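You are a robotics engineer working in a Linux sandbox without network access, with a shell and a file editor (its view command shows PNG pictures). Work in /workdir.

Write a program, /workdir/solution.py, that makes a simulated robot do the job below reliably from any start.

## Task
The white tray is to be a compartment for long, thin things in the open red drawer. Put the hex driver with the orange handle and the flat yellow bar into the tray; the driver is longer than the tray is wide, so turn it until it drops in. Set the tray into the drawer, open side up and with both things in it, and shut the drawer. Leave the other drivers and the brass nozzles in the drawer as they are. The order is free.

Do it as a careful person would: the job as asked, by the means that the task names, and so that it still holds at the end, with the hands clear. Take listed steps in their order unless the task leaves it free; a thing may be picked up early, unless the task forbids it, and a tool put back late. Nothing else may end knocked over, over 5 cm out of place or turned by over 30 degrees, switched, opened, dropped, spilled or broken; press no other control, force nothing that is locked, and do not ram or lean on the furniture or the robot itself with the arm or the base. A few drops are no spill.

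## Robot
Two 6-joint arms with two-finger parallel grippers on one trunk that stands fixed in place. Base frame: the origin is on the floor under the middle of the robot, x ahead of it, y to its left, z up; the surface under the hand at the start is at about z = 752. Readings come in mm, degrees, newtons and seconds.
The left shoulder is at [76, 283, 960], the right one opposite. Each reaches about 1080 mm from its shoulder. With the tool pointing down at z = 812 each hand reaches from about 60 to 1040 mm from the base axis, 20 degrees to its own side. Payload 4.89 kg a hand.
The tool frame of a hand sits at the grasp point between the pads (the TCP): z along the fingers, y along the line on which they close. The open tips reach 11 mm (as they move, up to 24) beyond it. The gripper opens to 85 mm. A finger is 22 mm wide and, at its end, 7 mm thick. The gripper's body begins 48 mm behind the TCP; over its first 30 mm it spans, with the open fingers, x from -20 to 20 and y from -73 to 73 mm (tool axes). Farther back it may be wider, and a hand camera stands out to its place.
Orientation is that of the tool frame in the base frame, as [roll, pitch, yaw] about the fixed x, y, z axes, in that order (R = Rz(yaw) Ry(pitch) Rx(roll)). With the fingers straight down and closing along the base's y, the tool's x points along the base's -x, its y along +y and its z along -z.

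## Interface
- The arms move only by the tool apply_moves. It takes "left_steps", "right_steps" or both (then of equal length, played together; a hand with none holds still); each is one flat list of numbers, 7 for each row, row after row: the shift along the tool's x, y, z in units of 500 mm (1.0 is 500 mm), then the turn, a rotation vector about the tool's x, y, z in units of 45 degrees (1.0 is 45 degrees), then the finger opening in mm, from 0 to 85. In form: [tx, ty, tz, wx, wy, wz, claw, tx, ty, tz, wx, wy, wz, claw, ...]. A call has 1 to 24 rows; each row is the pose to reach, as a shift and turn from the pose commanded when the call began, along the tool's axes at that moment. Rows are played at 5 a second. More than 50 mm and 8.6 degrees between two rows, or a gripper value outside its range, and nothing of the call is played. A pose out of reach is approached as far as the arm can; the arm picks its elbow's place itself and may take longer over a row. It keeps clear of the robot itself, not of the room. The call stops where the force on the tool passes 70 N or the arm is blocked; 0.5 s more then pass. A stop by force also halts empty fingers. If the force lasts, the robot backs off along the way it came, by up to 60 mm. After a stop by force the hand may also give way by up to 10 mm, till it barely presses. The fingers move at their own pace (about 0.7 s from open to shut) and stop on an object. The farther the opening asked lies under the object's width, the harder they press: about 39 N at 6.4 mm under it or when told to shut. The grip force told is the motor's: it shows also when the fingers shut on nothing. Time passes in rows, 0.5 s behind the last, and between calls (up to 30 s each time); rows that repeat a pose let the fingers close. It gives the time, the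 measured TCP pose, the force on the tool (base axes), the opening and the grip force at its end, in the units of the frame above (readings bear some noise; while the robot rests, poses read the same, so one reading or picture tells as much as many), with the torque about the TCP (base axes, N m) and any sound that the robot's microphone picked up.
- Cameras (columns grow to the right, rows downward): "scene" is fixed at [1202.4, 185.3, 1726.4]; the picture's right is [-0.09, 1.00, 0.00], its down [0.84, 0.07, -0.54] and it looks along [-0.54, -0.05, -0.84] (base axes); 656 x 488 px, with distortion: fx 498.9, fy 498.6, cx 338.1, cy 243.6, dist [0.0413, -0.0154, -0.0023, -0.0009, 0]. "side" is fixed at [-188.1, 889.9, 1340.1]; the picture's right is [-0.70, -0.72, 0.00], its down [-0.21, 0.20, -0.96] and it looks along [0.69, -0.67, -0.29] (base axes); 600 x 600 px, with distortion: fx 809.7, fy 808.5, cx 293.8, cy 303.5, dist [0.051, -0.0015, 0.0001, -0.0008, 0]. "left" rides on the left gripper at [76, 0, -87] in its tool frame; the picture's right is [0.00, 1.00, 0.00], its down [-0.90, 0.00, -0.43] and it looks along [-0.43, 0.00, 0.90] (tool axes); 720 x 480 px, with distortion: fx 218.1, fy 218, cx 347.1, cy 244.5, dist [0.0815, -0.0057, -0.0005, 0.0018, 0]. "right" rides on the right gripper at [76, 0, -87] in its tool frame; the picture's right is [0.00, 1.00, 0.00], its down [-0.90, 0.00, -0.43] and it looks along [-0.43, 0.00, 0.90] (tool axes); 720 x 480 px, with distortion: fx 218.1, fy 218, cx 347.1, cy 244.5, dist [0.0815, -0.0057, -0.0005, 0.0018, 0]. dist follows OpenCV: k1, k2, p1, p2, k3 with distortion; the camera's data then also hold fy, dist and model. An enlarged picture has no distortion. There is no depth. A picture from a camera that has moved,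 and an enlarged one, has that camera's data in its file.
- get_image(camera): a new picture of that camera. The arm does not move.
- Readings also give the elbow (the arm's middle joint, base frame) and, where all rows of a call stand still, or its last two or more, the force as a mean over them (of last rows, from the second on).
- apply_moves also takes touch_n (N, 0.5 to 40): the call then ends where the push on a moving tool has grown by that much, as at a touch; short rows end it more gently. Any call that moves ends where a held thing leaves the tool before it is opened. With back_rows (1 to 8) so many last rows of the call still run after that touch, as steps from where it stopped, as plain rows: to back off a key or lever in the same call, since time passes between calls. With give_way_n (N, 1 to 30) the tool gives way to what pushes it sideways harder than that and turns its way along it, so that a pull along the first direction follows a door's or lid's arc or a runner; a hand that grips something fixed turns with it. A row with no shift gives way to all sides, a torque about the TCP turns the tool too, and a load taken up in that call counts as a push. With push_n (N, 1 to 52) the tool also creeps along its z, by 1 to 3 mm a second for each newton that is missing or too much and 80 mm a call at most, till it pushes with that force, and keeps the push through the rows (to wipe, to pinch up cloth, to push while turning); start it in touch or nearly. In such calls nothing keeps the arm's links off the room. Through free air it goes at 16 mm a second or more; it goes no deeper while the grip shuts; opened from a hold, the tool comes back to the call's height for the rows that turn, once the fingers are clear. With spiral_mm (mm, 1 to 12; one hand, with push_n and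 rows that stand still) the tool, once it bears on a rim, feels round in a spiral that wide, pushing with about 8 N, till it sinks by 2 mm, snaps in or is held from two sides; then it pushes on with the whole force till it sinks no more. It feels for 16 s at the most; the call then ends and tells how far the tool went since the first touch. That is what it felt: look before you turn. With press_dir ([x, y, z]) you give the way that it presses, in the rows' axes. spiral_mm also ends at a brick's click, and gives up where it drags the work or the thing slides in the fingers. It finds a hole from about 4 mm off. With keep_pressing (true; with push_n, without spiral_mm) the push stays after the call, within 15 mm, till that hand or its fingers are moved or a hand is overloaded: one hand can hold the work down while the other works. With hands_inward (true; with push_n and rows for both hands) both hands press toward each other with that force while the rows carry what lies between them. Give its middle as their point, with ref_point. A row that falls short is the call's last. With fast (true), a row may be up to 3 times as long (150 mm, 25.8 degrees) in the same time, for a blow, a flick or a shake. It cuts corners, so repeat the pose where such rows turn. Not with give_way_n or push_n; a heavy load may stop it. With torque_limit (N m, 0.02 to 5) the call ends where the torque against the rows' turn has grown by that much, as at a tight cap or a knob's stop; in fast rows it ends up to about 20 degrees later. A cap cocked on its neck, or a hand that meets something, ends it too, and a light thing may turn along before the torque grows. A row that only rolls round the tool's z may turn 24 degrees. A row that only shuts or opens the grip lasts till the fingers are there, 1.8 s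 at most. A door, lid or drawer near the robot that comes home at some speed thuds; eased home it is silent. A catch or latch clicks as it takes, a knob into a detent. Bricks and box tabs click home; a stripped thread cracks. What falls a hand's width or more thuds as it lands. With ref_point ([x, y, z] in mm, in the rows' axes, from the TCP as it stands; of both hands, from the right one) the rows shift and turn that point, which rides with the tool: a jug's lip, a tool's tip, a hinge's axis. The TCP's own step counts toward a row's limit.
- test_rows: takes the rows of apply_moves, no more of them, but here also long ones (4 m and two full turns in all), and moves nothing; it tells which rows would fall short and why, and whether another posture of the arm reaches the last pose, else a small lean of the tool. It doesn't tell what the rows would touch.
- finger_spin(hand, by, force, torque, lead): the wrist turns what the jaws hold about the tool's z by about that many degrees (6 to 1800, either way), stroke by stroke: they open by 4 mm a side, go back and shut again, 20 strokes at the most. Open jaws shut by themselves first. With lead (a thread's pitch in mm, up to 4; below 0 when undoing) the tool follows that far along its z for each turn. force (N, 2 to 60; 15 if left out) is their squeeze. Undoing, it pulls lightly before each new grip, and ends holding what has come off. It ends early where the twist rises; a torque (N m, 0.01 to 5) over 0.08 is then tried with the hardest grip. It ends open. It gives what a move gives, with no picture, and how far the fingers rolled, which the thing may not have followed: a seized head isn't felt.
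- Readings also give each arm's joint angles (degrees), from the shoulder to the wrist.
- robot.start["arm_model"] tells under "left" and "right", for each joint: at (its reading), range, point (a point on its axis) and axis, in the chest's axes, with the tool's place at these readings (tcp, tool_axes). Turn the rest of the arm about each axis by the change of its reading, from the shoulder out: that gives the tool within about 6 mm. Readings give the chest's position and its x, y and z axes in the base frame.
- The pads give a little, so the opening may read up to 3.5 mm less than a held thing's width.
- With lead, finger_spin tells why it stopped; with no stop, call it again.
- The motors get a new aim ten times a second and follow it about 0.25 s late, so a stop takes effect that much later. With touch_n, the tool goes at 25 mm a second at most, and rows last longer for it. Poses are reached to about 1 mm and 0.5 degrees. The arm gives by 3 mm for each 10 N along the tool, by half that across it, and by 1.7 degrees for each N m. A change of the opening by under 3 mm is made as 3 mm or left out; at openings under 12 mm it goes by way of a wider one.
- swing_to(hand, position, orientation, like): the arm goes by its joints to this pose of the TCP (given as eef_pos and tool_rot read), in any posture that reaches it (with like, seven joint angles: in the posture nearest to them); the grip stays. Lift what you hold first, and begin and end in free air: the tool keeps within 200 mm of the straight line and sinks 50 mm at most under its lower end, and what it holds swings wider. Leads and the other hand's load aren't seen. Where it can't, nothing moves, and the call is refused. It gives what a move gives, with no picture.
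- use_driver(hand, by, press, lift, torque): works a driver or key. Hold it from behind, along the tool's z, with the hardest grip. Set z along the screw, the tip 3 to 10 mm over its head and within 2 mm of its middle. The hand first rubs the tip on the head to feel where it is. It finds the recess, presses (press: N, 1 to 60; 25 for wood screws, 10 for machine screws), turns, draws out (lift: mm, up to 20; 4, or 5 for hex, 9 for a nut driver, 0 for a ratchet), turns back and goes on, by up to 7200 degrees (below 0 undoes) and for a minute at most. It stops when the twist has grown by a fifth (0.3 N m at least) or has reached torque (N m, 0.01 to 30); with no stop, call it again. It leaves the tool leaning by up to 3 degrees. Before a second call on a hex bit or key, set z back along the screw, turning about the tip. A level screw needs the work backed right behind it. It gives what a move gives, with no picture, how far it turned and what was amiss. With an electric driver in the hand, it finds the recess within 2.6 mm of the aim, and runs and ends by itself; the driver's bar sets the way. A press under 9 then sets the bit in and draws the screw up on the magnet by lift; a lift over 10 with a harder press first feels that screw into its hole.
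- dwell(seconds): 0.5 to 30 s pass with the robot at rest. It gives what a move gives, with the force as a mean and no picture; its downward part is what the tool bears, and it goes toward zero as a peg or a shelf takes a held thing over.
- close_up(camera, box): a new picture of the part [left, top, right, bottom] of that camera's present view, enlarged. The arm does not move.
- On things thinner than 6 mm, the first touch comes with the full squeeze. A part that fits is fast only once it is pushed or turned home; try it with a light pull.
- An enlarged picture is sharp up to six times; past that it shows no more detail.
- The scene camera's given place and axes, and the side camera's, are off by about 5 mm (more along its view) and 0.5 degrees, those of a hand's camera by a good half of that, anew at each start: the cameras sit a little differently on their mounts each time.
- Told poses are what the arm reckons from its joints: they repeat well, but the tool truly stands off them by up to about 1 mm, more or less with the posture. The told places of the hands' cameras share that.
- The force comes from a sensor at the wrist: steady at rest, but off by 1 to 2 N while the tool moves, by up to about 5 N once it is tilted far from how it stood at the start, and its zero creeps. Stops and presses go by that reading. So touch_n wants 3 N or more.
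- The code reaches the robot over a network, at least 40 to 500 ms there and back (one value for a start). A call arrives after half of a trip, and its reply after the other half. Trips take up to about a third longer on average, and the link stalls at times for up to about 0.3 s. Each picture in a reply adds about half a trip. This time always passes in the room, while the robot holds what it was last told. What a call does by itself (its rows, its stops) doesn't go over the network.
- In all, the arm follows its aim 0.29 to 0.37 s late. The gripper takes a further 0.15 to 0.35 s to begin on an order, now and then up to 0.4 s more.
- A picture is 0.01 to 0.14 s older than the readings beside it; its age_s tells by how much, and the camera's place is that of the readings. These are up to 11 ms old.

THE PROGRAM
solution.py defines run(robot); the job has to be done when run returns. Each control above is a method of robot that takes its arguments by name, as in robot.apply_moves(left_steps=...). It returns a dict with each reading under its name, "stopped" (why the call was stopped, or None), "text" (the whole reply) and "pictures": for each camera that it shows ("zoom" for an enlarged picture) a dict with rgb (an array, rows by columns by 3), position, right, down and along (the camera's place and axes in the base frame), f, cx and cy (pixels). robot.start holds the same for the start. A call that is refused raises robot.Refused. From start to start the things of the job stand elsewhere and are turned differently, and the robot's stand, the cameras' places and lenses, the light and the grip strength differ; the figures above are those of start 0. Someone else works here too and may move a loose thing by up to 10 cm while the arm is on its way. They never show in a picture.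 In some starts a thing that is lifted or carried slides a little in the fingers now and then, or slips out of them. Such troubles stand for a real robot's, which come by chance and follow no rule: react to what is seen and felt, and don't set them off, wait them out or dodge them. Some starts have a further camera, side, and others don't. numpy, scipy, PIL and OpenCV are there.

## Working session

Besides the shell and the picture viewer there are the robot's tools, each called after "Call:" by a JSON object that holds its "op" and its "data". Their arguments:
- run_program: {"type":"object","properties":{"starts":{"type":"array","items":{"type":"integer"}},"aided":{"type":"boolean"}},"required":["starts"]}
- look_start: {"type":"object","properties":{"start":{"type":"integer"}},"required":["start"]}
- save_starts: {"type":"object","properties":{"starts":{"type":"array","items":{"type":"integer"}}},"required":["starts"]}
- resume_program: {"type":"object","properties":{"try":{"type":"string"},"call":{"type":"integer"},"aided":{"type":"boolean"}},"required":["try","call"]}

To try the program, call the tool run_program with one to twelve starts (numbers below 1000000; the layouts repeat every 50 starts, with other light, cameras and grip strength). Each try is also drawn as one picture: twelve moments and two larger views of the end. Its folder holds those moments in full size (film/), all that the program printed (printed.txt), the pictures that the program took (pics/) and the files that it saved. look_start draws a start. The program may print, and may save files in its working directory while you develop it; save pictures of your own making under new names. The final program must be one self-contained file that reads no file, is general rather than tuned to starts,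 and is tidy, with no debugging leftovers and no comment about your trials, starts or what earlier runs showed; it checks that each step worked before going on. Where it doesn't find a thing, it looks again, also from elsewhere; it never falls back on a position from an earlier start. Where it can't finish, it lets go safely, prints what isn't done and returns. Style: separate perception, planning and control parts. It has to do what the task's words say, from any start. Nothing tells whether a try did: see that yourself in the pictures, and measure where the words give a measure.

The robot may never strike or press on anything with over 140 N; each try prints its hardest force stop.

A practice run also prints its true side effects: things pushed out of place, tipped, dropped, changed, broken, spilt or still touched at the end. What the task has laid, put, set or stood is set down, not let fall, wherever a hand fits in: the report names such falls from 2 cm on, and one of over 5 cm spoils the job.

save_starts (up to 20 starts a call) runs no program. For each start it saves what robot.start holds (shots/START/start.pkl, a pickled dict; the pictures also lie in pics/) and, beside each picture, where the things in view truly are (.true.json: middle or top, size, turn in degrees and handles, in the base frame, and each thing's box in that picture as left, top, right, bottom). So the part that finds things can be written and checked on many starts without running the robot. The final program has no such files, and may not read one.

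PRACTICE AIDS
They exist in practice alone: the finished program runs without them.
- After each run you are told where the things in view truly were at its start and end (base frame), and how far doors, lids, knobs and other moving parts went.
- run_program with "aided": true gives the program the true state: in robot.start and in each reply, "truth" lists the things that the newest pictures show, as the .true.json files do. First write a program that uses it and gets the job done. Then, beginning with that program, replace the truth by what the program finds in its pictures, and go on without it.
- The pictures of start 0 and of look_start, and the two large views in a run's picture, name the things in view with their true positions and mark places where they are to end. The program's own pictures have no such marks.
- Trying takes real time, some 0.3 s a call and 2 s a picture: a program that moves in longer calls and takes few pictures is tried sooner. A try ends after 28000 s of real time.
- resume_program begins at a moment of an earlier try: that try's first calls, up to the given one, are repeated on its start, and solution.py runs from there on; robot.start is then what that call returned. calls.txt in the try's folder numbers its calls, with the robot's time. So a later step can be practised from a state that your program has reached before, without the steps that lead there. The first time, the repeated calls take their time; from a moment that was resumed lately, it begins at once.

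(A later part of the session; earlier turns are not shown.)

```bash
cd /workdir; sed -n 268,320p src/20_plan.py; cat src/30_control.py
```

```text
            clear, spare = np.minimum(clear, stage[0]), np.minimum(spare, stage[1])
            ok, clear, spare = (values[clear > 0] for values in (ok, clear, spare))
        free = others.clearance(transform(squared[ok], points), floor=pose[2, 3]) > squeeze
        rises = others.clearance(transform(frame(z=CARRY_HEIGHT) @ squared[ok], points)) > 0
        grasps += [Grasp(hand, kind, tool[i], held[i], floor[i], opening[i], bool(balanced[i] and up), cost[i] + extra)
                   for i, extra, up in zip(ok[free], strain(clear, spare)[free], rises[free])]
    return sorted(grasps, key=lambda grasp: grasp.cost)


def still_fits(world, arm, grasp):
    """Whether a grasp holds good after the things have been seen anew."""
    poses = np.array([grasp.pick_pose(world), grasp.lifted_pose(world),
                      grasp.pick_pose(world) @ frame(z=-APPROACH / 3), grasp.hover_pose(world)])
    floor = world.things[grasp.kind][2, 3] + grasp.floor
    return Room(world, without=(grasp.kind,)).check(arm, poses, grasp.opening, floor)[0].min() > -1.0


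def rate_places(world, arm, kind, held, places, reserve=RESERVE):
    """The cost of setting the held thing down at each pose and drawing the hand back."""
    room = Room(world, without=riders(world, kind))
    floor = places[:, 2, 3].min() + (TRAY_FLOOR if kind is TRAY else 0.0)
    tools = places @ held
    cost = np.zeros(len(places))
    for poses in (tools, frame(z=CARRY_HEIGHT) @ tools, tools @ frame(z=-APPROACH)):
        ok = np.flatnonzero(np.isfinite(cost))
        clear, spare = room.check(arm, poses[ok], release_opening(kind), floor)
        cost[ok] = np.where((clear > 0) & (spare > reserve), np.maximum(cost[ok], strain(clear, spare)), np.inf)
    return cost


def lanes_in_tray(world, kind):
    """Poses along the tray's length, and their costs: beside the other tool's lane, and
    leaving a strip along each long wall for the finger that will lift the tray."""
    lane = LANES[kind]
    y, x, yaw = grid([side * (lane + more) for side in (-1, 1) for more in (0, 3, -4, 6, -10, 11)],
                     (0,) if kind is DRIVER else (0, -14, 14), (0, 180))
    places = levelled(world.things[TRAY], world.things[TRAY][2, 3]) @ frame(x, y, TRAY_FLOOR, yaw)
    others = Room(world, without=(kind, TRAY))
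    free = others.clearance(transform(places, thing_points(kind)), floor=places[0, 2, 3]) > 3
    return places[free], (2.0 * np.abs(np.abs(y) - lane) + 0.3 * np.abs(x))[free]


def spots_in_drawer(world):
    """Tray poses on the drawer's floor with the most room around them, and their costs."""
    inside = (inverse(world.drawer) @ world.bench)[0, 3]
    x, y, yaw = grid(np.arange(DRAWER_INSIDE[0] + 62, inside - 62, 5), np.arange(-185, 186, 8), np.arange(-90, 90, 6))
    places = world.drawer @ frame(x, y, DRAWER_FLOOR, yaw)
    room = np.full(len(places), FAR)
    obstacles = [transform(pose, [(a, b, 0) for a in np.linspace(*box[0:2], 9) for b in box[2:4]])
                 for pose, box in world.contents]
    obstacles += [transform(pose, thing_points(kind)) for kind, pose in world.things.items()
                  if kind in world.loose_tools() and not world.on_bench(kind)]
    for points in obstacles:
# ======================================================================================
# Control
# ======================================================================================

class Body:
    """The robot's moves and senses, with its latest readings."""
    MOST_ROWS = 24

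    def __init__(self, robot):
        self.robot = robot
        self.reading = robot.start
        self.opening = {hand: WIDE_OPEN for hand in HANDS}   # as last asked for
        self.moved = False

    def pose(self, hand):
        pose = frame(*self.reading[f"{hand}_eef_pos"])
        pose[:3, :3] = Rotation.from_euler("xyz", self.reading[f"{hand}_tool_rot"], degrees=True).as_matrix()
        return pose

    def gap(self, hand):
        return self.reading[f"{hand}_finger_gap"]

    def play(self, hand, poses, **options):
        """One call, with a row for each pose.  Returns why it stopped, or None."""
        steps = inverse(self.pose(hand)) @ np.asarray(poses)
        turns = Rotation.from_matrix(steps[:, :3, :3]).as_rotvec(degrees=True)
        rows = np.column_stack([steps[:, :3, 3] / 500, turns / 45, np.full(len(steps), self.opening[hand])])
        self.reading = self.robot.apply_moves(**{f"{hand}_steps": rows.ravel().tolist()}, **options)
        self.moved = True
        return self.reading["stopped"]

    def follow(self, hand, path, stride=45.0, **options):
        """Go along a path, by `stride` a row at most, easing in and out."""
        effort = np.maximum(distance(path[1:], path[:-1]) / stride,
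                            angle_between(path[1:], path[:-1]) / min(6.5, stride / 4))
        done = np.concatenate([[0], np.cumsum(effort)])
        for leg in np.array_split(np.arange(1, len(path)), int(done[-1] / (self.MOST_ROWS - 3)) + 1):
            first, last = done[leg[0] - 1], done[leg[-1]]
            weights = np.ones(min(int(np.ceil(last - first)) + 1, self.MOST_ROWS))
            weights[[0, -1]] = 0.5
            marks = np.interp(first + (last - first) * np.cumsum(weights) / weights.sum(), done, range(len(path)))
            stopped = self.play(hand, [self.between(path, mark) for mark in marks], **options)
            if stopped:
                return stopped
        return None

    @staticmethod
    def between(path, mark):
        index = min(int(mark), len(path) - 2)
        step, part = inverse(path[index]) @ path[index + 1], frame()
        part[:3, 3] = step[:3, 3] * (mark - index)
        part[:3, :3] = Rotation.from_rotvec(Rotation.from_matrix(step[:3, :3]).as_rotvec() * (mark - index)).as_matrix()
        return path[index] @ part

    def go(self, hand, goal, stride=30.0, **options):
        return self.follow(hand, line(self.pose(hand), goal), stride, **options)

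    def set_fingers(self, hand, opening):
        """Open or shut the fingers where the hand is; gives the gap they come to."""
        self.opening[hand] = float(np.clip(opening, 0, WIDE_OPEN))
        self.play(hand, [self.pose(hand)] * 2)
        return self.gap(hand)
```

```bash
cd /workdir; cat src/40_job.py
```

```text
class Eyes:
    """Takes pictures; the hands' cameras are corrected by what they see of the fingers."""

    def __init__(self, body, arms):
        self.body, self.arms = body, arms
        self.cameras = {name: Camera(picture) for name, picture in body.robot.start["pictures"].items()}
        self.mounts = {hand: inverse(body.pose(hand)) @ self.cameras[hand].pose for hand in HANDS}
        self.shifts = {hand: np.zeros(3) for hand in HANDS}

    def view(self, name):
        return self.prepare(name, self.body.robot.get_image(camera=name)["pictures"][name], whole=True)

    def all_views(self):
        """A view from every camera; till the robot has moved, those of the start will do."""
        if self.body.moved:
            return [self.view(name) for name in self.cameras]
        return [self.prepare(name, picture, whole=True) for name, picture in self.body.robot.start["pictures"].items()]

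    def close_up(self, hand, points):
        camera = self.cameras[hand]
        camera.pose = self.body.pose(hand) @ self.mounts[hand]
        reply = self.body.robot.close_up(camera=hand, box=camera.box_around(points))
        return self.prepare(hand, reply["pictures"]["zoom"], whole=False)

    def prepare(self, name, picture, whole):
        view = View(picture)
        if name in HANDS:
            tool, gap = self.body.pose(name), self.body.gap(name)
            shift = camera_shift(view, tool, gap) if whole and gap > WIDE_OPEN - 5 else None
            self.shifts[name] = self.shifts[name] if shift is None else shift
            view.pose[:3, 3] += tool[:3, :3] @ self.shifts[name]
        for hand, arm in self.arms.items():
            tool = self.body.pose(hand)
            centres, radii = hand_spheres(np.array(self.body.gap(hand)))
            view.spheres += (*zip(transform(tool, centres), radii), *zip(arm.solve(tool[None])[2][0], Arm.RADII))
        return view


# ======================================================================================
# The job
# ======================================================================================

class Job:
    MOST_SETBACKS = 16
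    MOST_MOVES = 32
    OVERVIEWS = ((165, 250), (165, -130))                         # on the bench
    FURTHER_VIEWS = ((330, 60), (110, 480), (110, -400), (60, 60))

    def __init__(self, robot):
        self.body = Body(robot)
        self.arms = {hand: Arm(robot.start, hand) for hand in HANDS}
        self.eyes = Eyes(self.body, self.arms)
        self.world = World()
        self.last_seen = {}   # Kind -> where a thing was before it was lost from view
        self.looks = []       # poses from which the hands have looked in vain
        self.surveyed = self.shut = False

    def run(self):
        setbacks = 0
        for _ in range(self.MOST_MOVES):
            try:
                self.step()
            except Setback as setback:
                print(f"Setback: {setback}.")
                setbacks += 1
                if setbacks > self.MOST_SETBACKS:
                    raise Stuck("too many steps have failed") from setback
            if self.shut:
                return
        raise Stuck("too many moves were needed")

    def step(self):
        if not self.surveyed:
            self.survey()
        for kind in (TRAY, *TOOLS):
            if kind not in self.world.things:
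                self.locate(kind)
        if self.world.tray_stowed() and not self.world.loose_tools():
            self.shut_drawer()
            return
        move = plan_move(self.world, self.arms)
        if move is None:
            self.looks += [self.body.pose(hand) for hand in HANDS]
            self.survey_bench()
            raise Setback("no way was found to take the next thing")
        handled = riders(self.world, move.grasp.kind)
        self.approach(move.grasp)
        if move.grasp.pins:
            self.draw_out(move)
        else:
            self.transfer(move)
        self.inspect(move.grasp.hand, (TRAY, *TOOLS) if move.goal == "drawer" else
                     (TRAY, *handled) if move.goal == "tray" else handled)

    def unfinished(self):
        """What is not known to be done."""
        world = self.world
        left = [f"the {kind.name} is not in the tray" for kind in world.loose_tools()]
        left += [] if TRAY in world.things and world.tray_stowed() else ["the tray is not in the drawer"]
        return left + ([] if self.shut else ["the drawer is not shut"])

    # ---- Moving through free air ----

    def travel(self, hand, goal, opening):
        body = self.body
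        path = plan_path(Room(self.world), self.arms[hand], body.pose(hand), goal, max(opening, body.gap(hand)))
        if path is None:
            raise Setback(f"the {hand} hand has no free way")
        body.opening[hand] = opening
        self.arrive(hand, path, 45.0)

    def arrive(self, hand, path, stride):
        stopped = self.body.follow(hand, path, stride)
        if stopped or distance(self.body.pose(hand), path[-1]) > 6 + 0.015 * distance(path[0], path[-1]):
            raise Setback(f"the {hand} hand did not get through ({stopped or 'out of reach'})")

    def park(self, hand):
        goal = frame(340, 600 * self.arms[hand].side, 1150) @ TOOL_DOWN
        if distance(self.body.pose(hand), goal) > 30:
            self.travel(hand, goal, WIDE_OPEN)

    def make_way(self, hand):
        self.park(HANDS[1 - HANDS.index(hand)])

    # ---- Looking ----

    def look_at(self, target, reach):
        """Bring a hand's camera over a point, the nearer hand if it can; gives that hand."""
        def farness(hand):
            return np.linalg.norm(self.arms[hand].base - target) + 0.3 * distance(self.body.pose(hand), frame(*target))

        for hand in sorted(HANDS, key=farness):
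            goal = plan_look(Room(self.world), self.arms[hand], self.eyes.mounts[hand], target, reach,
                             self.body.pose(hand), WIDE_OPEN, self.looks)
            if goal is not None:
                self.make_way(hand)
                self.travel(hand, goal, WIDE_OPEN)
                return hand
        return None

    def survey(self):
        """Find the drawer and the bench, roughly at first, and then all that lies about."""
        for x in (None, 380, 480):
            if x is not None:
                for hand, arm in self.arms.items():
                    self.travel(hand, frame(x, 200 * arm.side, 1200) @ TOOL_DOWN, WIDE_OPEN)
            views = self.eyes.all_views()
            if self.place_furniture(views):
                break
        else:
            raise Stuck("the open drawer was not found")
        self.survey_drawer(views)
        self.survey_bench()
        self.surveyed = True

    def place_furniture(self, views):
        drawer = find_drawer(views)
        bench = None if drawer is None else find_bench(views, drawer)
        if bench is not None:
            self.world.drawer, self.world.bench = drawer, bench
        return bench is not None

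    def survey_drawer(self, views):
        world = self.world
        hand = self.look_at(transform(world.drawer, [(0.5 * world.drawer_gap(), 0, DRAWER_FLOOR + 60)])[0], 440)
        view = hand and self.eyes.view(hand)
        if not view or find_drawer([view]) is None or not self.place_furniture([view, *views]):
            self.looks += [self.body.pose(hand)] if hand else []
            raise Setback("the drawer does not show from above")
        world.contents = find_contents(view, world)

    def survey_bench(self):
        world, views, grains = self.world, [], {}
        self.forget(list(world.things))
        for x, y in self.OVERVIEWS:
            hand = self.look_at(transform(world.bench, [(x, y, BENCH_TOP)])[0], 400)
            if hand is None:
                continue
            views.append(self.eyes.view(hand))
            for kind in (TRAY, *TOOLS):
                seen = search(views[-1], world, kind)
                grain = seen and np.linalg.norm(seen.pose[:3, 3] - views[-1].position) / seen.share
                if seen and grain < grains.get(kind, np.inf):
                    world.things[kind], grains[kind] = seen.pose, grain
                    self.refresh(self.close_up(hand, [kind]), [kind], known_way=False)
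        for kind in (TRAY, *TOOLS):
            if kind not in world.things:
                self.locate(kind)
        world.clutter = find_clutter(views, world)

    def locate(self, kind):
        """Search for a thing: where it last was, where any camera glimpses it, and then everywhere."""
        world = self.world
        former = [self.last_seen[kind]] if kind in self.last_seen else []
        glimpses = (search(self.eyes.view(name), world, kind) for name in self.eyes.cameras)
        sweep = [*transform(world.bench, [(x, y, BENCH_TOP) for x, y in self.OVERVIEWS + self.FURTHER_VIEWS]),
                 *transform(world.drawer, [(world.drawer_gap() / 2, y, DRAWER_FLOOR) for y in (120, -120)])]
        for target in itertools.chain(former, (seen.pose[:3, 3] for seen in glimpses if seen), sweep, sweep):
            hand = self.look_at(target, 270)
            seen = hand and search(self.eyes.view(hand), world, kind)
            if seen and np.linalg.norm(seen.pose[:3, 3] - target) > 90:
                hand = self.look_at(seen.pose[:3, 3], 270) or hand
                seen = search(self.eyes.view(hand), world, kind) or seen
            if seen:
                world.things[kind] = seen.pose
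                self.refresh(self.close_up(hand, [kind]), [kind], known_way=False)
                self.looks.clear()
                return
            self.looks += [self.body.pose(hand)] if hand else []
        raise Stuck(f"the {kind.name} was not found")

    def close_up(self, hand, kinds):
        return self.eyes.close_up(hand, np.concatenate([
            transform(self.world.things[kind], corners(grown(kind.extent, 18))) for kind in kinds]))

    def forget(self, kinds):
        for kind in set(kinds) & set(self.world.things):
            self.last_seen[kind] = self.world.ground_under(self.world.things.pop(kind))

    def refresh(self, view, kinds, known_way=True):
        """Bring the things up to date with a view; gives those that were not where expected."""
        missed = []
        for kind in kinds:
            seen = settle(view, self.world, kind, self.world.things[kind], known_way)
            if seen and seen.share > 0.3:
                self.world.shift(kind, seen.pose)
            else:
                missed.append(kind)
        return missed

    def inspect(self, hand, kinds, view=None):
        """Look closely at things.  Those that have gone are searched for, from here and
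        from higher up, or else forgotten."""
        missed = self.refresh(view or self.close_up(hand, kinds), kinds)
        for rise in (0, 130):
            if missed and (not rise or self.rise(hand, rise)):
                view = self.eyes.view(hand)
                for kind in list(missed):
                    seen = search(view, self.world, kind)
                    if seen:
                        self.world.shift(kind, seen.pose)
                        missed.remove(kind)
        if missed:
            self.forget(missed)
            raise Setback(f"the {' and the '.join(kind.name for kind in missed)} cannot be seen where expected")

    def rise(self, hand, height):
        """Go straight up, if there is room."""
        now = self.body.pose(hand)
        path = straight_way(Room(self.world, without=TOOLS), self.arms[hand], now, frame(z=height) @ now,
                            self.body.gap(hand), 10.0)
        return path is not None and not self.body.follow(hand, path, 30.0)

    # ---- Handling ----

    def holds(self, hand, kind):
        return self.body.opening[hand] == 0 and 0.5 * kind.thickness < self.body.gap(hand) < kind.thickness + 4

    def approach(self, grasp):
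        """Bring the hand above a thing, until a look from there finds it in line with the fingers."""
        hand, kind = grasp.hand, grasp.kind
        handled = riders(self.world, kind)
        self.make_way(hand)
        for _ in range(4):
            try:
                self.travel(hand, grasp.hover_pose(self.world), grasp.opening)
            except Setback:
                self.world.misses.append(grasp.pick_pose(self.world))
                raise
            self.inspect(hand, handled)
            if riders(self.world, kind) != handled or not still_fits(self.world, self.arms[hand], grasp):
                raise Setback(f"the {kind.name} cannot be taken as planned")
            if distance(self.body.pose(hand), grasp.hover_pose(self.world)) < 15:
                return
        raise Setback(f"the {kind.name} does not stay put")

    def transfer(self, move):
        """Take a thing and deliver it.  If that fails, it has to be looked for anew."""
        handled = riders(self.world, move.grasp.kind)
        try:
            self.take(move.grasp)
            self.deliver(move)
        except Setback:
            self.set_aside(move.grasp)
            self.forget(handled)
            raise

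    def take(self, grasp):
        """Come down on a thing, shut the fingers on it and lift it."""
        body, hand, kind = self.body, grasp.hand, grasp.kind
        pick = grasp.pick_pose(self.world)
        body.go(hand, pick @ frame(z=-0.65 * APPROACH))
        body.go(hand, pick, touch_n=6)
        if distance(body.pose(hand), pick) > 4:
            self.world.misses.append(pick)
            raise Setback(f"the fingers met something above the {kind.name}")
        body.set_fingers(hand, 0)
        if not self.holds(hand, kind):
            self.world.misses.append(pick)
            raise Setback(f"the fingers missed the {kind.name}")
        self.arrive(hand, line(body.pose(hand), frame(z=grasp.lift_height()) @ body.pose(hand)), 12.0)

    def check_hold(self, grasp, held, also=()):
        """Make sure of the grip and measure it.  Gives the tool in the thing's frame, and the view."""
        hand, kind = grasp.hand, grasp.kind
        if not self.holds(hand, kind):
            raise Setback(f"the {kind.name} has slipped out of the fingers")
        tool = self.body.pose(hand)
        self.world = moved(self.world, kind, tool @ inverse(held))
        if not grasp.balanced:
            return held, None
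        view = self.close_up(hand, [kind, *also])
        pose = see_in_hand(view, kind, self.world.things[kind])
        if pose is not None:
            self.world = moved(self.world, kind, pose)
        return inverse(self.world.things[kind]) @ tool, view

    def deliver(self, move):
        """Carry the held thing to its goal and set it down there."""
        grasp, body = move.grasp, self.body
        hand, kind, arm = grasp.hand, grasp.kind, self.arms[grasp.hand]
        held, _ = self.check_hold(grasp, grasp.held)
        place, blocked = None, []
        for _ in range(8):
            checked = place is not None
            goals = move.goals(self.world, place, blocked)
            place, _ = best_place(self.world, arm, kind, held, goals, body.pose(hand), reserve=0.0)
            path = None if place is None else plan_carry(self.world, arm, grasp, held, body.pose(hand), place)
            if path is None:
                raise Setback(f"the {kind.name} cannot be brought to its place")
            self.arrive(hand, path, 30.0)
            if checked and distance(path[0], path[-1]) < 8 and angle_between(path[0], path[-1]) < 4:
                if self.lower(hand, kind, place @ held, slack=min(7 + 4 * len(blocked), 15)):
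                    self.world = moved(self.world, kind, place)
                    self.release(hand, release_opening(kind))
                    return
                blocked.append(place)
            held, view = self.check_hold(grasp, held, [TRAY] * (move.goal == "tray"))
            if move.goal == "tray":
                self.inspect(hand, [TRAY], view)
        raise Setback(f"the {kind.name} does not go down into its place")

    def lower(self, hand, kind, goal, slack):
        """Set the held thing down by touch.  If it comes to rest too high, lift it again."""
        above = self.body.pose(hand)
        self.body.go(hand, frame(z=-10) @ goal, touch_n=4)
        if not self.holds(hand, kind):
            raise Setback(f"the {kind.name} has slipped out of the fingers")
        if self.body.pose(hand)[2, 3] < goal[2, 3] + slack:
            return True
        self.body.go(hand, above, 12.0)
        return False

    def draw_out(self, move):
        """Pin a tool under the shut finger tips and slide it to its spot."""
        grasp, body = move.grasp, self.body
        hand, contact = grasp.hand, grasp.pick_pose(self.world)
        place = move.spots[0][0]
        body.go(hand, frame(z=PIN_RUN_UP) @ contact, touch_n=6)
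        body.go(hand, frame(z=-5) @ contact, 2.0, touch_n=3)
        if distance(body.pose(hand), contact) < 3.5:
            pressing = frame(z=-1.5) @ body.pose(hand)
            body.follow(hand, line(pressing, frame(*(place - self.world.things[grasp.kind])[:3, 3]) @ pressing), 10.0)
            self.world.things[grasp.kind] = place
        else:
            self.world.misses.append(contact)
        body.go(hand, frame(z=PIN_RUN_UP) @ body.pose(hand), 12.0)
        body.go(hand, body.pose(hand) @ frame(z=-APPROACH), 15.0)

    def release(self, hand, opening):
        self.body.set_fingers(hand, opening)
        self.body.go(hand, self.body.pose(hand) @ frame(z=-APPROACH), 15.0)

    def set_aside(self, grasp):
        """After a failed step: put what is still held on a free spot, and get the fingers clear."""
        if self.holds(grasp.hand, grasp.kind):
            places, costs = free_spots(self.world, grasp.kind)
            try:
                return self.deliver(Move(grasp, "bench", (places[:300], costs[:300])))
            except Setback as setback:
                print(f"Setback: {setback}.")
        self.world = moved(self.world, grasp.kind, self.body.pose(grasp.hand) @ inverse(grasp.held))
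        self.let_go(grasp.hand, grasp.opening)

    def let_go(self, hand, opening):
        """Set down whatever the hand holds right where it is, and draw the fingers back."""
        if self.body.opening[hand] == 0 and self.body.gap(hand) > 1:
            self.body.go(hand, frame(z=-220) @ self.body.pose(hand), touch_n=4)
        self.release(hand, max(opening, self.body.gap(hand)))

    def shut_drawer(self):
        plan = plan_push(self.world, self.arms)
        if plan is None:
            raise Stuck("neither hand can push the drawer home")
        hand, push = plan
        self.make_way(hand)
        start = self.world.drawer @ frame(-PUSH_RUN_UP) @ push
        self.travel(hand, frame(z=70) @ start, 0.0)
        self.arrive(hand, line(self.body.pose(hand), start), 20.0)
        for _ in range(3):
            if self.push_drawer(hand, push) and self.world.drawer_gap() < 8:
                self.shut = True
                return
        raise Stuck(f"the drawer stopped {self.world.drawer_gap():.0f} mm short of home")

    def push_drawer(self, hand, push):
        """Meet the drawer's front softly, slide it in and ease it home.  Tells whether it came to a stop."""
        body, world = self.body, self.world
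        gap = world.drawer_gap()
        for travel, stride, force in ((8, 2.0, 12), (gap - 22, 5.0, 12), (gap + 14, 1.0, 10)):
            stopped = body.go(hand, world.drawer @ frame(max(travel, 8)) @ push, stride, touch_n=force)
            if stopped:
                break
        travelled = (inverse(world.drawer) @ body.pose(hand))[0, 3] - push[0, 3]
        world.drawer = world.drawer @ frame(max(travelled, 0))
        body.go(hand, world.drawer @ frame(-2 * PUSH_RUN_UP) @ push, 15.0)
        return stopped is not None


def run(robot):
    job = Job(robot)
    try:
        job.run()
    except (Stuck, robot.Refused) as trouble:
        for hand in HANDS:
            if job.body.opening[hand] == 0:
                job.let_go(hand, job.body.gap(hand) + 10)
        print(f"Gave up: {trouble}. Not done: {'; '.join(job.unfinished())}.")
    else:
        print("Done: both things lie in the tray, the tray is in the drawer, and the drawer is shut.")
    for hand in HANDS:
        try:
            job.park(hand)
        except (Setback, robot.Refused) as trouble:
            print(f"Not parked: {trouble}.")
```

```bash
cd /workdir; cat src/10_see.py
```

```text
# ======================================================================================
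# Perception: pictures
# ======================================================================================

CLOSE_RANGE = 300.0   # from nearer than this, one picture tells a thing's height and tilt


def ramp(values, low, high):
    return np.clip((values - low) / (high - low), 0, 1)


def colour_maps(rgb):
    """For each colour, how much of it every pixel shows, from 0 to 1."""
    rgb = cv2.GaussianBlur(np.float32(rgb), (0, 0), 0.7)
    hue = cv2.cvtColor(rgb, cv2.COLOR_RGB2HSV)[..., 0]
    high, low = rgb.max(2), rgb.min(2)
    red, green, blue = np.moveaxis(rgb / (high[..., None] + 12), -1, 0)
    vivid, warmth = (high - low) / (high + 12), red - blue

    def hues(first, last):
        return ramp(np.abs(wrap(hue - (first + last) / 2)), (last - first) / 2 + 2, (last - first) / 2 - 2)

    yellow = ramp(np.minimum(red, green) - blue - np.abs(red - green), 0.19, 0.40)
    woody = hues(16, 70) * ramp(vivid, 0.6, 0.5) * ramp(high, 70, 100) * ramp(yellow, 0.6, 0.3)
    samples = warmth[(woody > 0.5) & (warmth > 0.11)]
    wood_warmth = np.median(samples) if samples.size > 0.03 * warmth.size else 0.25
    warm = ramp(warmth, 0.15 * wood_warmth, 0.8 * wood_warmth)
    return {"orange": hues(17, 46) * ramp(vivid, 0.40, 0.68),
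            "yellow": yellow,
            "red": hues(-20, 18) * ramp(vivid, 0.40, 0.70),
            "vivid": ramp(vivid, 0.25, 0.50) * ramp(high, 25, 45),
            "wood": woody * warm,
            "grey": (1 - warm) * ramp(vivid, 0.35, 0.2) * ramp(high, 60, 90),
            "white": low / 255,
            "dark": 1 - high / 255}


class Camera:
    """Where a picture was taken from, and its lens."""

    def __init__(self, picture):
        self.pose = frame(*picture["position"])
        axes = np.transpose([picture["right"], picture["down"], picture["along"]])
        self.pose[:3, :3] = Rotation.from_matrix(axes).as_matrix()
        self.focal = np.array([picture["f"], picture.get("fy", picture["f"])])
        self.centre = np.array([picture["cx"], picture["cy"]])
        self.distortion = picture.get("dist", (0.0,) * 5)
        self.size = np.array(picture["rgb"].shape[1::-1])

    @property
    def position(self):
        return self.pose[:3, 3]

    def project(self, points):
        """Pixels; those of points far off to the side or behind lie well outside the picture."""
        x, y, depth = np.moveaxis((points - self.position) @ self.pose[:3, :3], -1, 0)
        depth = np.maximum(depth, np.hypot(x, y) / 2.4 + 1e-6)
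        x, y = x / depth, y / depth
        (k1, k2, p1, p2, k3), square = self.distortion, x * x + y * y
        gain = 1 + square * (k1 + square * (k2 + square * k3))
        return self.centre + self.focal * np.stack([x * gain + 2 * p1 * x * y + p2 * (square + 2 * x * x),
                                                    y * gain + 2 * p2 * x * y + p1 * (square + 2 * y * y)], -1)

    def grain(self, points):
        """The mm that a pixel spans at each point."""
        return np.abs((points - self.position) @ self.pose[:3, 2]) / self.focal[0]

    def box_around(self, points):
        """The part of the picture, of the picture's own shape, that holds the points."""
        pixels = np.clip(self.project(points), 0, self.size)
        half = self.size / 2 * np.clip(np.max(np.ptp(pixels, axis=0) / self.size), 0.2, 1.0)
        middle = np.clip((pixels.min(0) + pixels.max(0)) / 2, half, self.size - half)
        return [int(value) for value in (*(middle - half), *(middle + half))]


class View(Camera):
    """A picture with its camera, and the spheres of the robot that may stand in its way."""

    def __init__(self, picture):
        super().__init__(picture)
        self.maps = colour_maps(picture["rgb"])
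        self.spheres = ()

    def sample(self, colour, pixels):
        values = cv2.remap(self.maps[colour], np.float32(pixels).reshape(-1, *pixels.shape[-2:]), None,
                           cv2.INTER_LINEAR, borderMode=cv2.BORDER_REPLICATE)
        return values.reshape(pixels.shape[:-1])

    def shown(self, colour, points):
        return self.sample(colour, self.project(points))

    def sees(self, points, boxes=()):
        """Whether points are in the picture, and not behind the robot or one of the boxes."""
        pixels = self.project(points)
        seen = np.all((pixels > 2) & (pixels < self.size - 3), -1)
        rays = np.float32(points[seen] - self.position)
        lengths = np.linalg.norm(rays, axis=1)
        free = np.ones(len(rays), bool)
        for centre, radius in self.spheres:
            centre = np.float32(centre - self.position)
            if centre @ centre > (radius + 12) ** 2:
                along = rays @ centre / lengths
                nearest = np.clip(along, 0, lengths)
                free &= centre @ centre - nearest * (2 * along - nearest) > (radius + 1.5) ** 2
        for pose, box in boxes:
            origin = transform(inverse(pose), [self.position])[0]
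            local = rays @ np.float32(pose[:3, :3]) + 1e-6
            first, second = (np.float32(np.subtract(box[side::2], origin)) / local for side in (0, 1))
            enter, leave = np.minimum(first, second).max(1), np.maximum(first, second).min(1)
            free &= np.maximum(enter, 0) >= np.minimum(leave, 1 - 3 / lengths)
        seen[seen] = free
        return seen


def screens(world, without=(), margin=0.0):
    """The boxes that may hide something from a camera."""
    boxes = [(world.bench, grown(box, 4)) for box in PRINTER] + [(world.bench, (*BENCH_SLAB[:5], BENCH_TOP - 12))]
    boxes += [(world.drawer, box) for box in (DRAWER_FRONT, *DRAWER_BOX[:3])]
    boxes += [(pose, box) for kind, pose in world.things.items() if kind not in without
              for box in kind.parts if box != TRAY.parts[0]]
    return [(pose, grown(box, margin)) for pose, box in boxes]


# ======================================================================================
# Perception: fitting edges
# ======================================================================================

@dataclass
class Edges:
    """Points on the edges of a convex part, in its frame.  They show as the end of a colour
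    or, with `ridge`, as a bright line of that width."""
    points: np.ndarray
    tangents: np.ndarray
    faces: np.ndarray     # the normals of the two faces that meet there
    middles: np.ndarray   # a point inside the part
    colour: str
    ridge: float = 0.0
    swell: float = 1.0    # how far off the true edges the colour may end, all round

    @classmethod
    def of_hulls(cls, colour, *outlines, spacing=3.0):
        rows = []
        for outline in outlines:
            hull = ConvexHull(outline)
            for face, other in zip(np.repeat(range(len(hull.simplices)), 3), hull.neighbors.ravel()):
                normals = hull.equations[[face, other], :3]
                if face < other and normals[0] @ normals[1] < 0.999:
                    a, b = outline[np.intersect1d(hull.simplices[face], hull.simplices[other])]
                    length = np.linalg.norm(b - a)
                    shares = np.linspace(0, 1, int(np.clip(length / spacing, 5, 40)) + 2)[1:-1]
                    rows += [(a + (b - a) * share, (b - a) / length, normals, outline.mean(0)) for share in shares]
        return cls(*(np.array(column) for column in zip(*rows)), colour)

    def part(self, keep):
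        return replace(self, points=self.points[keep], tangents=self.tangents[keep], faces=self.faces[keep],
                       middles=self.middles[keep])


def rim_edges():
    """The tray's rim, which still shows where the ground is as grey as the tray."""
    edges = Edges.of_hulls("white", corners(grown(TRAY.extent, -TRAY.thickness / 2)) + [0, 0, TRAY.thickness / 2])
    return replace(edges.part(edges.points[:, 2] > TRAY.extent[5] - 0.1), ridge=TRAY.thickness, swell=0.01)


def handle_edges():
    """The driver's handle; the black cap covers its rear face."""
    edges = Edges.of_hulls(DRIVER.colour, DRIVER.outline)
    edges.faces[edges.faces[..., 0] < -0.99] = 0
    return edges


def front_edges():
    """The part of the drawer's front that stands above its box; outside, the red goes on."""
    edges = Edges.of_hulls(FRONT.colour, FRONT.outline)
    return edges.part(np.any(edges.points[:, ::2] > FRONT.outline.min(0)[::2] + [15, 0.1], 1))


def bar_edges():
    """The whole bar; its top alone, for where its sides lie in deep shade; and the bar on its side."""
    length, width, height = BAR.extent[1::2]
    top = (-length, length, -width, width, height - 2, height)
    on_side = (-length, length, -height / 2, height / 2, 0, 2 * width)
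    return [Edges.of_hulls(BAR.colour, corners(box)) for box in (BAR.extent, top, on_side)]


EDGES = {TRAY: [Edges.of_hulls(TRAY.colour, TRAY.outline), rim_edges()], DRIVER: [handle_edges()],
         BAR: bar_edges(), FRONT: [front_edges()]}


@dataclass
class Sighting:
    pose: np.ndarray
    score: float = 0.0       # the share of the edges in sight that lie where they should
    share: float = 0.0       # the share of its outline that is in sight
    spread: float = np.inf   # how unsure its place is


def outline_in_sight(view, edges, pose, boxes):
    """The edges that bound the thing in this view and are not hidden, and their share."""
    points = transform(pose, edges.points)
    facing = np.einsum("nfi,ni->nf", edges.faces @ pose[:3, :3].T, view.position - points) > 0
    bounding = (facing[:, 0] != facing[:, 1]) | bool(edges.ridge)
    seen = bounding & view.sees(points, boxes)
    return edges.part(seen), seen.sum() / max(bounding.sum(), 1)


def find_edges(view, edges, pose, reach, swell=0.0):
    """For each edge point: the normal in the picture, how many pixels along it the edge
    was found (NaN if not), and the mm that a pixel spans there."""
    points = transform(pose, edges.points)
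    pixels, grain = view.project(points), view.grain(points)
    along = view.project(points + edges.tangents @ pose[:3, :3].T) - pixels
    normals = along[:, ::-1] * [1, -1] / (np.linalg.norm(along, axis=1, keepdims=True) + 1e-9)
    inward = view.project(points + 0.1 * (transform(pose, edges.middles) - points)) - pixels
    normals *= -np.sign(np.sum(normals * inward, 1))[:, None]
    pixels += normals * (swell / grain)[:, None]
    shares = np.linspace(-1, 1, 41)
    span = np.maximum(reach / grain, 3.0)[:, None]

    def profile(lead):
        return view.sample(edges.colour, pixels[:, None] + (shares * span + lead)[..., None] * normals[:, None])

    if edges.ridge:
        half = (edges.ridge / 2 / grain)[:, None]
        middle = (profile(-half / 2) + profile(half / 2)) / 2
        response = 4 * np.sqrt(np.maximum(middle - profile(-half - 2), 0) * np.maximum(middle - profile(half + 2), 0))
    else:
        step = np.maximum(span / 16, 1.3)
        response = profile(-step) - profile(step)
    best = np.argmax(response * np.exp(-0.7 * shares ** 2), 1)
    peak = response[np.arange(len(best)), best]
    weights = np.maximum(response - 0.6 * peak[:, None], 0) * (np.abs(np.arange(len(shares)) - best[:, None]) <= 7)
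    offsets = span[:, 0] * (weights @ shares) / (weights.sum(1) + 1e-9)
    return normals, np.where(peak > 0.16, offsets, np.nan), grain


def nudged(pose, change):
    """The pose after a shift (mm) and a turn (degrees) in its own frame."""
    step = frame(*change[:3])
    step[:3, :3] = Rotation.from_rotvec(change[3:], degrees=True).as_matrix()
    return pose @ step


def fit_edges(view, edges, guess, leeway, boxes=(), farthest=12.0):
    """Move a pose until its edges lie on those of the picture.  `leeway` tells how far
    it may be expected to shift and turn along each of its own axes."""
    free = np.flatnonzero(leeway)
    axes, values = np.eye(6)[free], np.zeros(len(free) + 1)   # the last is the swell
    stiffness = np.diag(np.append(np.take(leeway, free), edges.swell) ** -2.0)
    for reach in (farthest, *np.geomspace(farthest, 2.5, 6), 2.5):
        change = values[:-1] @ axes
        pose = nudged(guess, change)
        outline, share = outline_in_sight(view, edges, pose, boxes)
        if len(outline.points) < 12:
            return Sighting(guess)
        normals, offsets, grain = find_edges(view, outline, pose, reach, values[-1])
        found = np.isfinite(offsets)
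        if found.sum() < 10:
            return Sighting(guess)
        points, normals, offsets, grain = (column[found] for column in (outline.points, normals, offsets, grain))
        pixels = view.project(transform(pose, points))
        shifted = [view.project(transform(nudged(guess, change + 0.1 * axis), points)) for axis in axes]
        slopes = np.column_stack([*np.sum((shifted - pixels) * normals, 2) / 0.1, 1 / grain])
        noise, step = np.hypot(1.0, 0.7 / grain), np.zeros(len(values))
        for tolerance in np.geomspace(reach, max(reach / 5, 0.6), 5):
            misses = (offsets - slopes @ step) / np.hypot(0.8, tolerance / grain)
            weighted = slopes.T / (noise * (1 + misses ** 2)) ** 2
            information = weighted @ slopes + stiffness
            step = np.linalg.solve(information, weighted @ offsets - stiffness @ values)
        values += step
    level = np.flatnonzero(free < 2)
    spread = np.linalg.eigvalsh(information[np.ix_(level, level)]).min() ** -0.5
    score = np.sum(np.abs(misses) < 1.5) / len(found) * (abs(values[-1]) < 1.5 + np.median(grain))
    return Sighting(nudged(guess, values[:-1] @ axes), score, share, spread)


def track(view, choices, guess, boxes, leeway=(15, 15, 0, 0, 0, 10), farthest=12.0):
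    """The fit of one of the sets of edges near a pose, the first unless another is clearly
    better; None if the thing is not clearly there."""
    best = None
    for edges in choices:
        seen = fit_edges(view, edges, guess, leeway, boxes, farthest)
        if seen.spread < 2 and seen.score > (0.6 if best is None else best.score + 0.08):
            best = seen
    return best


def camera_shift(view, tool, opening):
    """How far a hand's camera truly sits from its told place, in the tool's frame, judged
    by where it sees the open fingers; None if they do not show clearly."""
    half, tip = opening / 2, float(tip_reach(opening))
    pads = [corners((-FINGER_HALF_WIDTH, FINGER_HALF_WIDTH, side * half, side * (half + FINGER_TIP), tip - 28, tip))
            for side in (-1, 1)]
    edges = Edges.of_hulls("dark", *pads, spacing=1.5)
    inner = (np.abs(edges.points[:, 1]) < half + 0.1) | (edges.points[:, 2] > tip - 0.1)
    edges = replace(edges.part(inner), swell=0.01)
    fits = [fit_edges(view, edges, tool @ frame(x), (9, 9, 9, 0, 0, 0)) for x in (0, -6, 6)]
    seen = max(fits, key=lambda seen: seen.score)
    return -(inverse(tool) @ seen.pose)[:3, 3] if seen.score > 0.8 else None


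def driver_way(view, pose, boxes):
    """Above 0 if the driver's black cap and its shaft show at the ends where the pose has
    them, and below 0 if they show the other way round."""
    cap = np.stack(grid((-72, -75, -78), (-5, 0, 5), (9, 16)), 1)
    shaft = np.stack(grid(np.arange(24, 71, 5), np.arange(-9, 10), (9.5,)), 1).reshape(10, -1, 3)
    evidence = []
    for way in (pose, pose @ OTHER_WAY):
        points = transform(way, cap)
        dark = np.quantile(view.shown("dark", points), 0.8) if view.sees(points, boxes).mean() > 0.7 else 0.4
        points = transform(way, shaft)
        rows = view.sees(points, boxes).all(1)
        steel = 0.15
        if rows.sum() > 2:
            across = np.median((2 * view.shown("dark", points) + view.shown("grey", points))[rows], 0)
            steel = min(across[4:-4].max() - across[[0, -1]].max(), 0.4)
        evidence.append(dark + steel)
    return evidence[0] - evidence[1]


def in_line_of_sight(view, kind, seen, pose):
    """The pose, shifted level so that the thing's middle shows in the view where it does at `seen`."""
    former, middle = (transform(way, kind.outline).mean(0) for way in (seen, pose))
    ray = view.position - former
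    return frame(*former - middle + ray * (middle[2] - former[2]) / ray[2]) @ pose


def see_propped(view, world, kind, guess, boxes):
    """The fit of a tool that lies on the tray's rim or across another thing; None if it does not."""
    floor, fits = world.ground_under(guess)[2], []
    for height in (0, 11, 22):
        seen = Sighting(in_line_of_sight(view, kind, guess, levelled(guess, floor + height)))
        for _ in range(3):
            rest = world.resting(kind, seen.pose)
            seen = rest[2, 3] > floor + TRAY_FLOOR + 2 and track(
                view, EDGES[kind], in_line_of_sight(view, kind, seen.pose, rest), boxes, (15, 15, 2, 8, 2, 10))
            if not seen:
                break
        else:
            fits.append(seen)
    return max(fits, key=lambda seen: seen.score, default=None)


def settle(view, world, kind, guess, known_way=True):
    """Fit a thing that lies about near a pose.  It is taken to lie flat unless it clearly does not."""
    boxes = screens(world, without=(kind,))
    floor = world.ground_under(guess)[2]
    near = np.linalg.norm(guess[:3, 3] - view.position) < CLOSE_RANGE
    loose = np.multiply((15, 15, 6, 4 * (kind is TRAY), 6, 10), (1, 1, near, near, near, 1))
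    seen = track(view, EDGES[kind], guess, boxes, loose)
    if not seen and kind is not TRAY:
        seen = see_propped(view, world, kind, guess, boxes)
    if seen and kind is DRIVER and driver_way(view, seen.pose, boxes) < (-0.25 if known_way else 0):
        seen = track(view, EDGES[kind], seen.pose @ OTHER_WAY, boxes, loose)
    if not seen:
        return None
    floor += TRAY_FLOOR * (kind is not TRAY and world.over_tray(seen.pose))
    raised = seen.pose[2, 3] > floor + (2 if tilt_of(seen.pose) > 2.8 else 7)
    flat = track(view, EDGES[kind], levelled(seen.pose, floor), boxes, farthest=8.0)
    if kind is TRAY:
        askew = seen if raised or seen.score < 0.75 else None
    elif raised or min(seen.score, seen.share) < 0.75 or world.meets_wall(kind, seen.pose):
        askew = see_propped(view, world, kind, seen.pose, boxes)
    else:
        askew = None
    if askew and (not flat or world.meets_wall(kind, flat.pose) or askew.score > flat.score + 0.12
                  or askew.score > flat.score - 0.05 and askew.share > flat.share + 0.25):
        return askew
    return flat or replace(seen, pose=levelled(seen.pose, floor))


def see_in_hand(view, kind, guess):
    """The pose of a thing that hangs from the fingers; None if it is not clearly there.
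    It can slide and turn between the pads, but hardly in any other way."""
    fits = [track(view, EDGES[kind], guess @ frame(x), (), (12, 1.5, 4, 0, 6, 1.5)) for x in (0, -16, 16)]
    seen = max(filter(None, fits), key=lambda seen: seen.score * seen.share, default=None)
    return None if seen is None else seen.pose


# ======================================================================================
# Perception: searching
# ======================================================================================

class Patch:
    """A level grid of points, on which a picture is laid out as if seen from above."""

    def __init__(self, pose, area, z, cell=2.5):
        self.pose, self.cell = pose @ frame(area[0], area[2], z), cell
        x, y = np.meshgrid(np.arange(0, area[1] - area[0], cell), np.arange(0, area[3] - area[2], cell))
        self.points = transform(self.pose, np.stack([x, y, 0 * x], -1))

    def in_sight(self, view, boxes):
        coarse = view.sees(self.points[::2, ::2], boxes)
        return coarse.repeat(2, 0).repeat(2, 1)[:self.points.shape[0], :self.points.shape[1]]

    def place(self, column, row, yaw):
        return self.pose @ frame(column * self.cell, row * self.cell, 0, yaw)

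    def blobs(self, mask, narrowest, floor):
        """The pose, half length and half width of each blob in a mask, without thin lines."""
        mask = cv2.morphologyEx(np.uint8(mask), cv2.MORPH_OPEN, np.ones((round(narrowest / self.cell),) * 2, np.uint8))
        for contour in cv2.findContours(mask, cv2.RETR_EXTERNAL, cv2.CHAIN_APPROX_SIMPLE)[0]:
            middle, sides, yaw = cv2.minAreaRect(contour)
            pose = levelled(self.place(*middle, yaw + 90 * (sides[0] < sides[1])), floor)
            yield pose, (max(sides) + 1) * self.cell / 2, (min(sides) + 1) * self.cell / 2


def stencil(half_size, yaw, cell, ridge):
    """Weights that answer with 1 to a turned rectangle of +1 among -1, or to its border."""
    count = int((np.hypot(*half_size) + 20) / cell)
    x, y = np.meshgrid(*[np.arange(-count, count + 1) * cell] * 2)
    depth = (half_size - np.abs(transform(turn("z", -yaw), np.stack([x, y, 0 * x], -1))[..., :2])).min(-1)
    weights = (1 - (depth / 4) ** 2) * np.exp(-depth ** 2 / 32) if ridge else depth * np.exp(-depth ** 2 / 110)
    return np.float32(weights / np.where(weights > 0, 2 * weights[weights > 0].sum(), -2 * weights[weights < 0].sum()))


def rough_poses(patch, evidence, kind, yaws, ridge=False):
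    """The few places on the patch where the evidence looks most like the thing's outline."""
    low, high = kind.outline.min(0)[:2], kind.outline.max(0)[:2]
    stencils = [stencil((high - low - ridge * kind.thickness) / 2, yaw, patch.cell, ridge) for yaw in yaws]
    answers = np.array([cv2.filter2D(np.float32(evidence), -1, weights, borderType=cv2.BORDER_CONSTANT)
                        for weights in stencils])
    best, poses = answers.max(0), []
    while len(poses) < 3 and best.max() > (0.08 if ridge else 0.2):
        row, column = np.unravel_index(np.argmax(best), best.shape)
        poses.append(patch.place(column, row, yaws[np.argmax(answers[:, row, column])]) @ frame(*-(low + high) / 2))
        cv2.circle(best, (int(column), int(row)), int(25 / patch.cell), 0.0, -1)
    return poses


def search(view, world, kind):
    """Find a thing anywhere on the bench or in the drawer; None if the view does not show it."""
    sightings, grounds = [], [(world.bench, WORK_AREA, BENCH_TOP), (world.drawer, DRAWER_INSIDE, DRAWER_FLOOR)]
    if kind is not TRAY and TRAY in world.things and world.on_bench(TRAY):   # it may jut out over the edge
        grounds.append((levelled(world.things[TRAY], 0), TRAY.extent[:4], BENCH_TOP))
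    for pose, area, floor in grounds:
        ridge = kind is TRAY and floor == DRAWER_FLOOR
        patch = Patch(pose, grown(area, 20), floor + kind.extent[5] * (1.0 if ridge else 0.55), 1.5 if ridge else 2.5)
        shown = view.shown("white" if ridge else kind.colour, patch.points)
        if ridge:
            shown = ramp(cv2.morphologyEx(shown, cv2.MORPH_TOPHAT, np.ones((5, 5), np.uint8)), 0.02, 0.12)
        evidence = (2 * shown - 1) * patch.in_sight(view, screens(world, without=(kind,)))
        for guess in rough_poses(patch, evidence, kind, np.arange(0, 180, 3 if ridge else 6), ridge):
            if floor == DRAWER_FLOOR or (inverse(world.bench) @ guess)[0, 3] > -15 or world.over_tray(guess):
                sightings.append(settle(view, world, kind, levelled(guess, floor), known_way=False))
    return max((seen for seen in sightings if seen and min(seen.score, seen.share) > 0.7),
               key=lambda seen: seen.score * seen.share, default=None)


def find_drawer(views):
    """The pose of the open drawer, from its red front; None if no view shows it."""
    patch = Patch(frame(), (130, 640, -600, 600), DRAWER_FRONT[5], 4.0)
    evidence = np.mean([(2 * view.shown("red", patch.points) - 1) * patch.in_sight(view, ()) for view in views], 0)
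    for guess in rough_poses(patch, evidence, FRONT, np.arange(-12, 13, 3)):
        fits = [track(view, EDGES[FRONT], levelled(guess, 0), (), farthest=28.0) for view in views]
        fits = [(seen.pose, np.hypot(seen.spread, (distance(view.pose, guess) / CLOSE_RANGE) ** 2))
                for seen, view in zip(fits, views) if seen]
        if fits:
            return frame(*np.average([(*pose[:2, 3], 0, yaw_of(pose)) for pose, _ in fits], 0,
                                     [doubt ** -2 for _, doubt in fits]))
    return None


def find_bench(views, drawer):
    """The bench's pose, from where its wood begins above the drawer; None if no view shows it."""
    x, y = np.meshgrid(np.arange(30.0, 440), np.arange(-200, 201, 20))
    total = np.zeros(x.shape[1])
    for view in views:
        behind = transform(inverse(drawer), [view.position])[0, 0] > x
        points = transform(drawer, np.stack([x, y, np.where(behind, BENCH_TOP, BENCH_SLAB[4])], -1))
        step = cv2.filter2D(view.shown("wood", points), -1, np.float32([np.sign(np.arange(-12, 13)) / 12]))
        answer = np.mean(step * view.sees(points), 0)
        total += answer / view.grain(points).mean() * (answer.max() > 0.3)
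    return drawer @ frame(x[0, np.argmax(total)]) if total.max() > 0 else None


def apart_from_things(patch, world):
    """Where on the patch none of the job's things lies."""
    apart = np.ones(patch.points.shape[:2], bool)
    for kind, pose in world.things.items():
        apart &= ~inside(transform(inverse(pose), patch.points), grown(kind.extent, 14))
    return apart


def bare_bench(view, patch):
    """Where on the patch the view shows wood, or glare that fades into wood."""
    wood, white = view.shown("wood", patch.points) > 0.25, view.shown("white", patch.points)
    smooth = cv2.morphologyEx(white, cv2.MORPH_GRADIENT, np.ones((3, 3), np.uint8)) < 0.06
    regions = cv2.connectedComponents(np.uint8(smooth), connectivity=4)[1]
    woody = np.bincount(regions.ravel(), wood.ravel()) > 0.15 * np.bincount(regions.ravel())
    return wood | (woody[regions] & smooth & (white > 0.6))


def find_clutter(views, world):
    """Boxes around whatever else lies on the bench: where no view shows it bare."""
    patch = Patch(world.bench, np.add(WORK_AREA, (12, 0, 0, 0)), BENCH_TOP + 6)
    boxes = screens(world, margin=4.0)
    seen = np.array([patch.in_sight(view, boxes) for view in views])
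    bare = np.array([bare_bench(view, patch) for view in views])
    taken = seen.any(0) & ~(seen & bare).any(0) & apart_from_things(patch, world)
    return [(pose, (-length, length, -width, width, 0, CLUTTER_HEIGHT))
            for pose, length, width in patch.blobs(taken, 14, BENCH_TOP)]


def find_contents(view, world):
    """Boxes around the other drivers and the nozzles in the drawer."""
    patch = Patch(world.drawer, DRAWER_INSIDE, DRAWER_FLOOR + 10, 1.5)
    boxes = screens(world, margin=5.0)
    taken = (view.shown("vivid", patch.points) > 0.5) & patch.in_sight(view, boxes) & apart_from_things(patch, world)
    contents = []
    for pose, length, width in patch.blobs(taken, 4.5, DRAWER_FLOOR):
        if length > 30:
            pose = pose @ frame(-DRIVER.outline[:, 0].mean())
            contents.append((pose if driver_way(view, pose, boxes) > 0 else pose @ OTHER_WAY, DRIVER.extent))
        else:
            contents.append((pose, (-length, length, -width, width, 0, 22)))
    return contents
```

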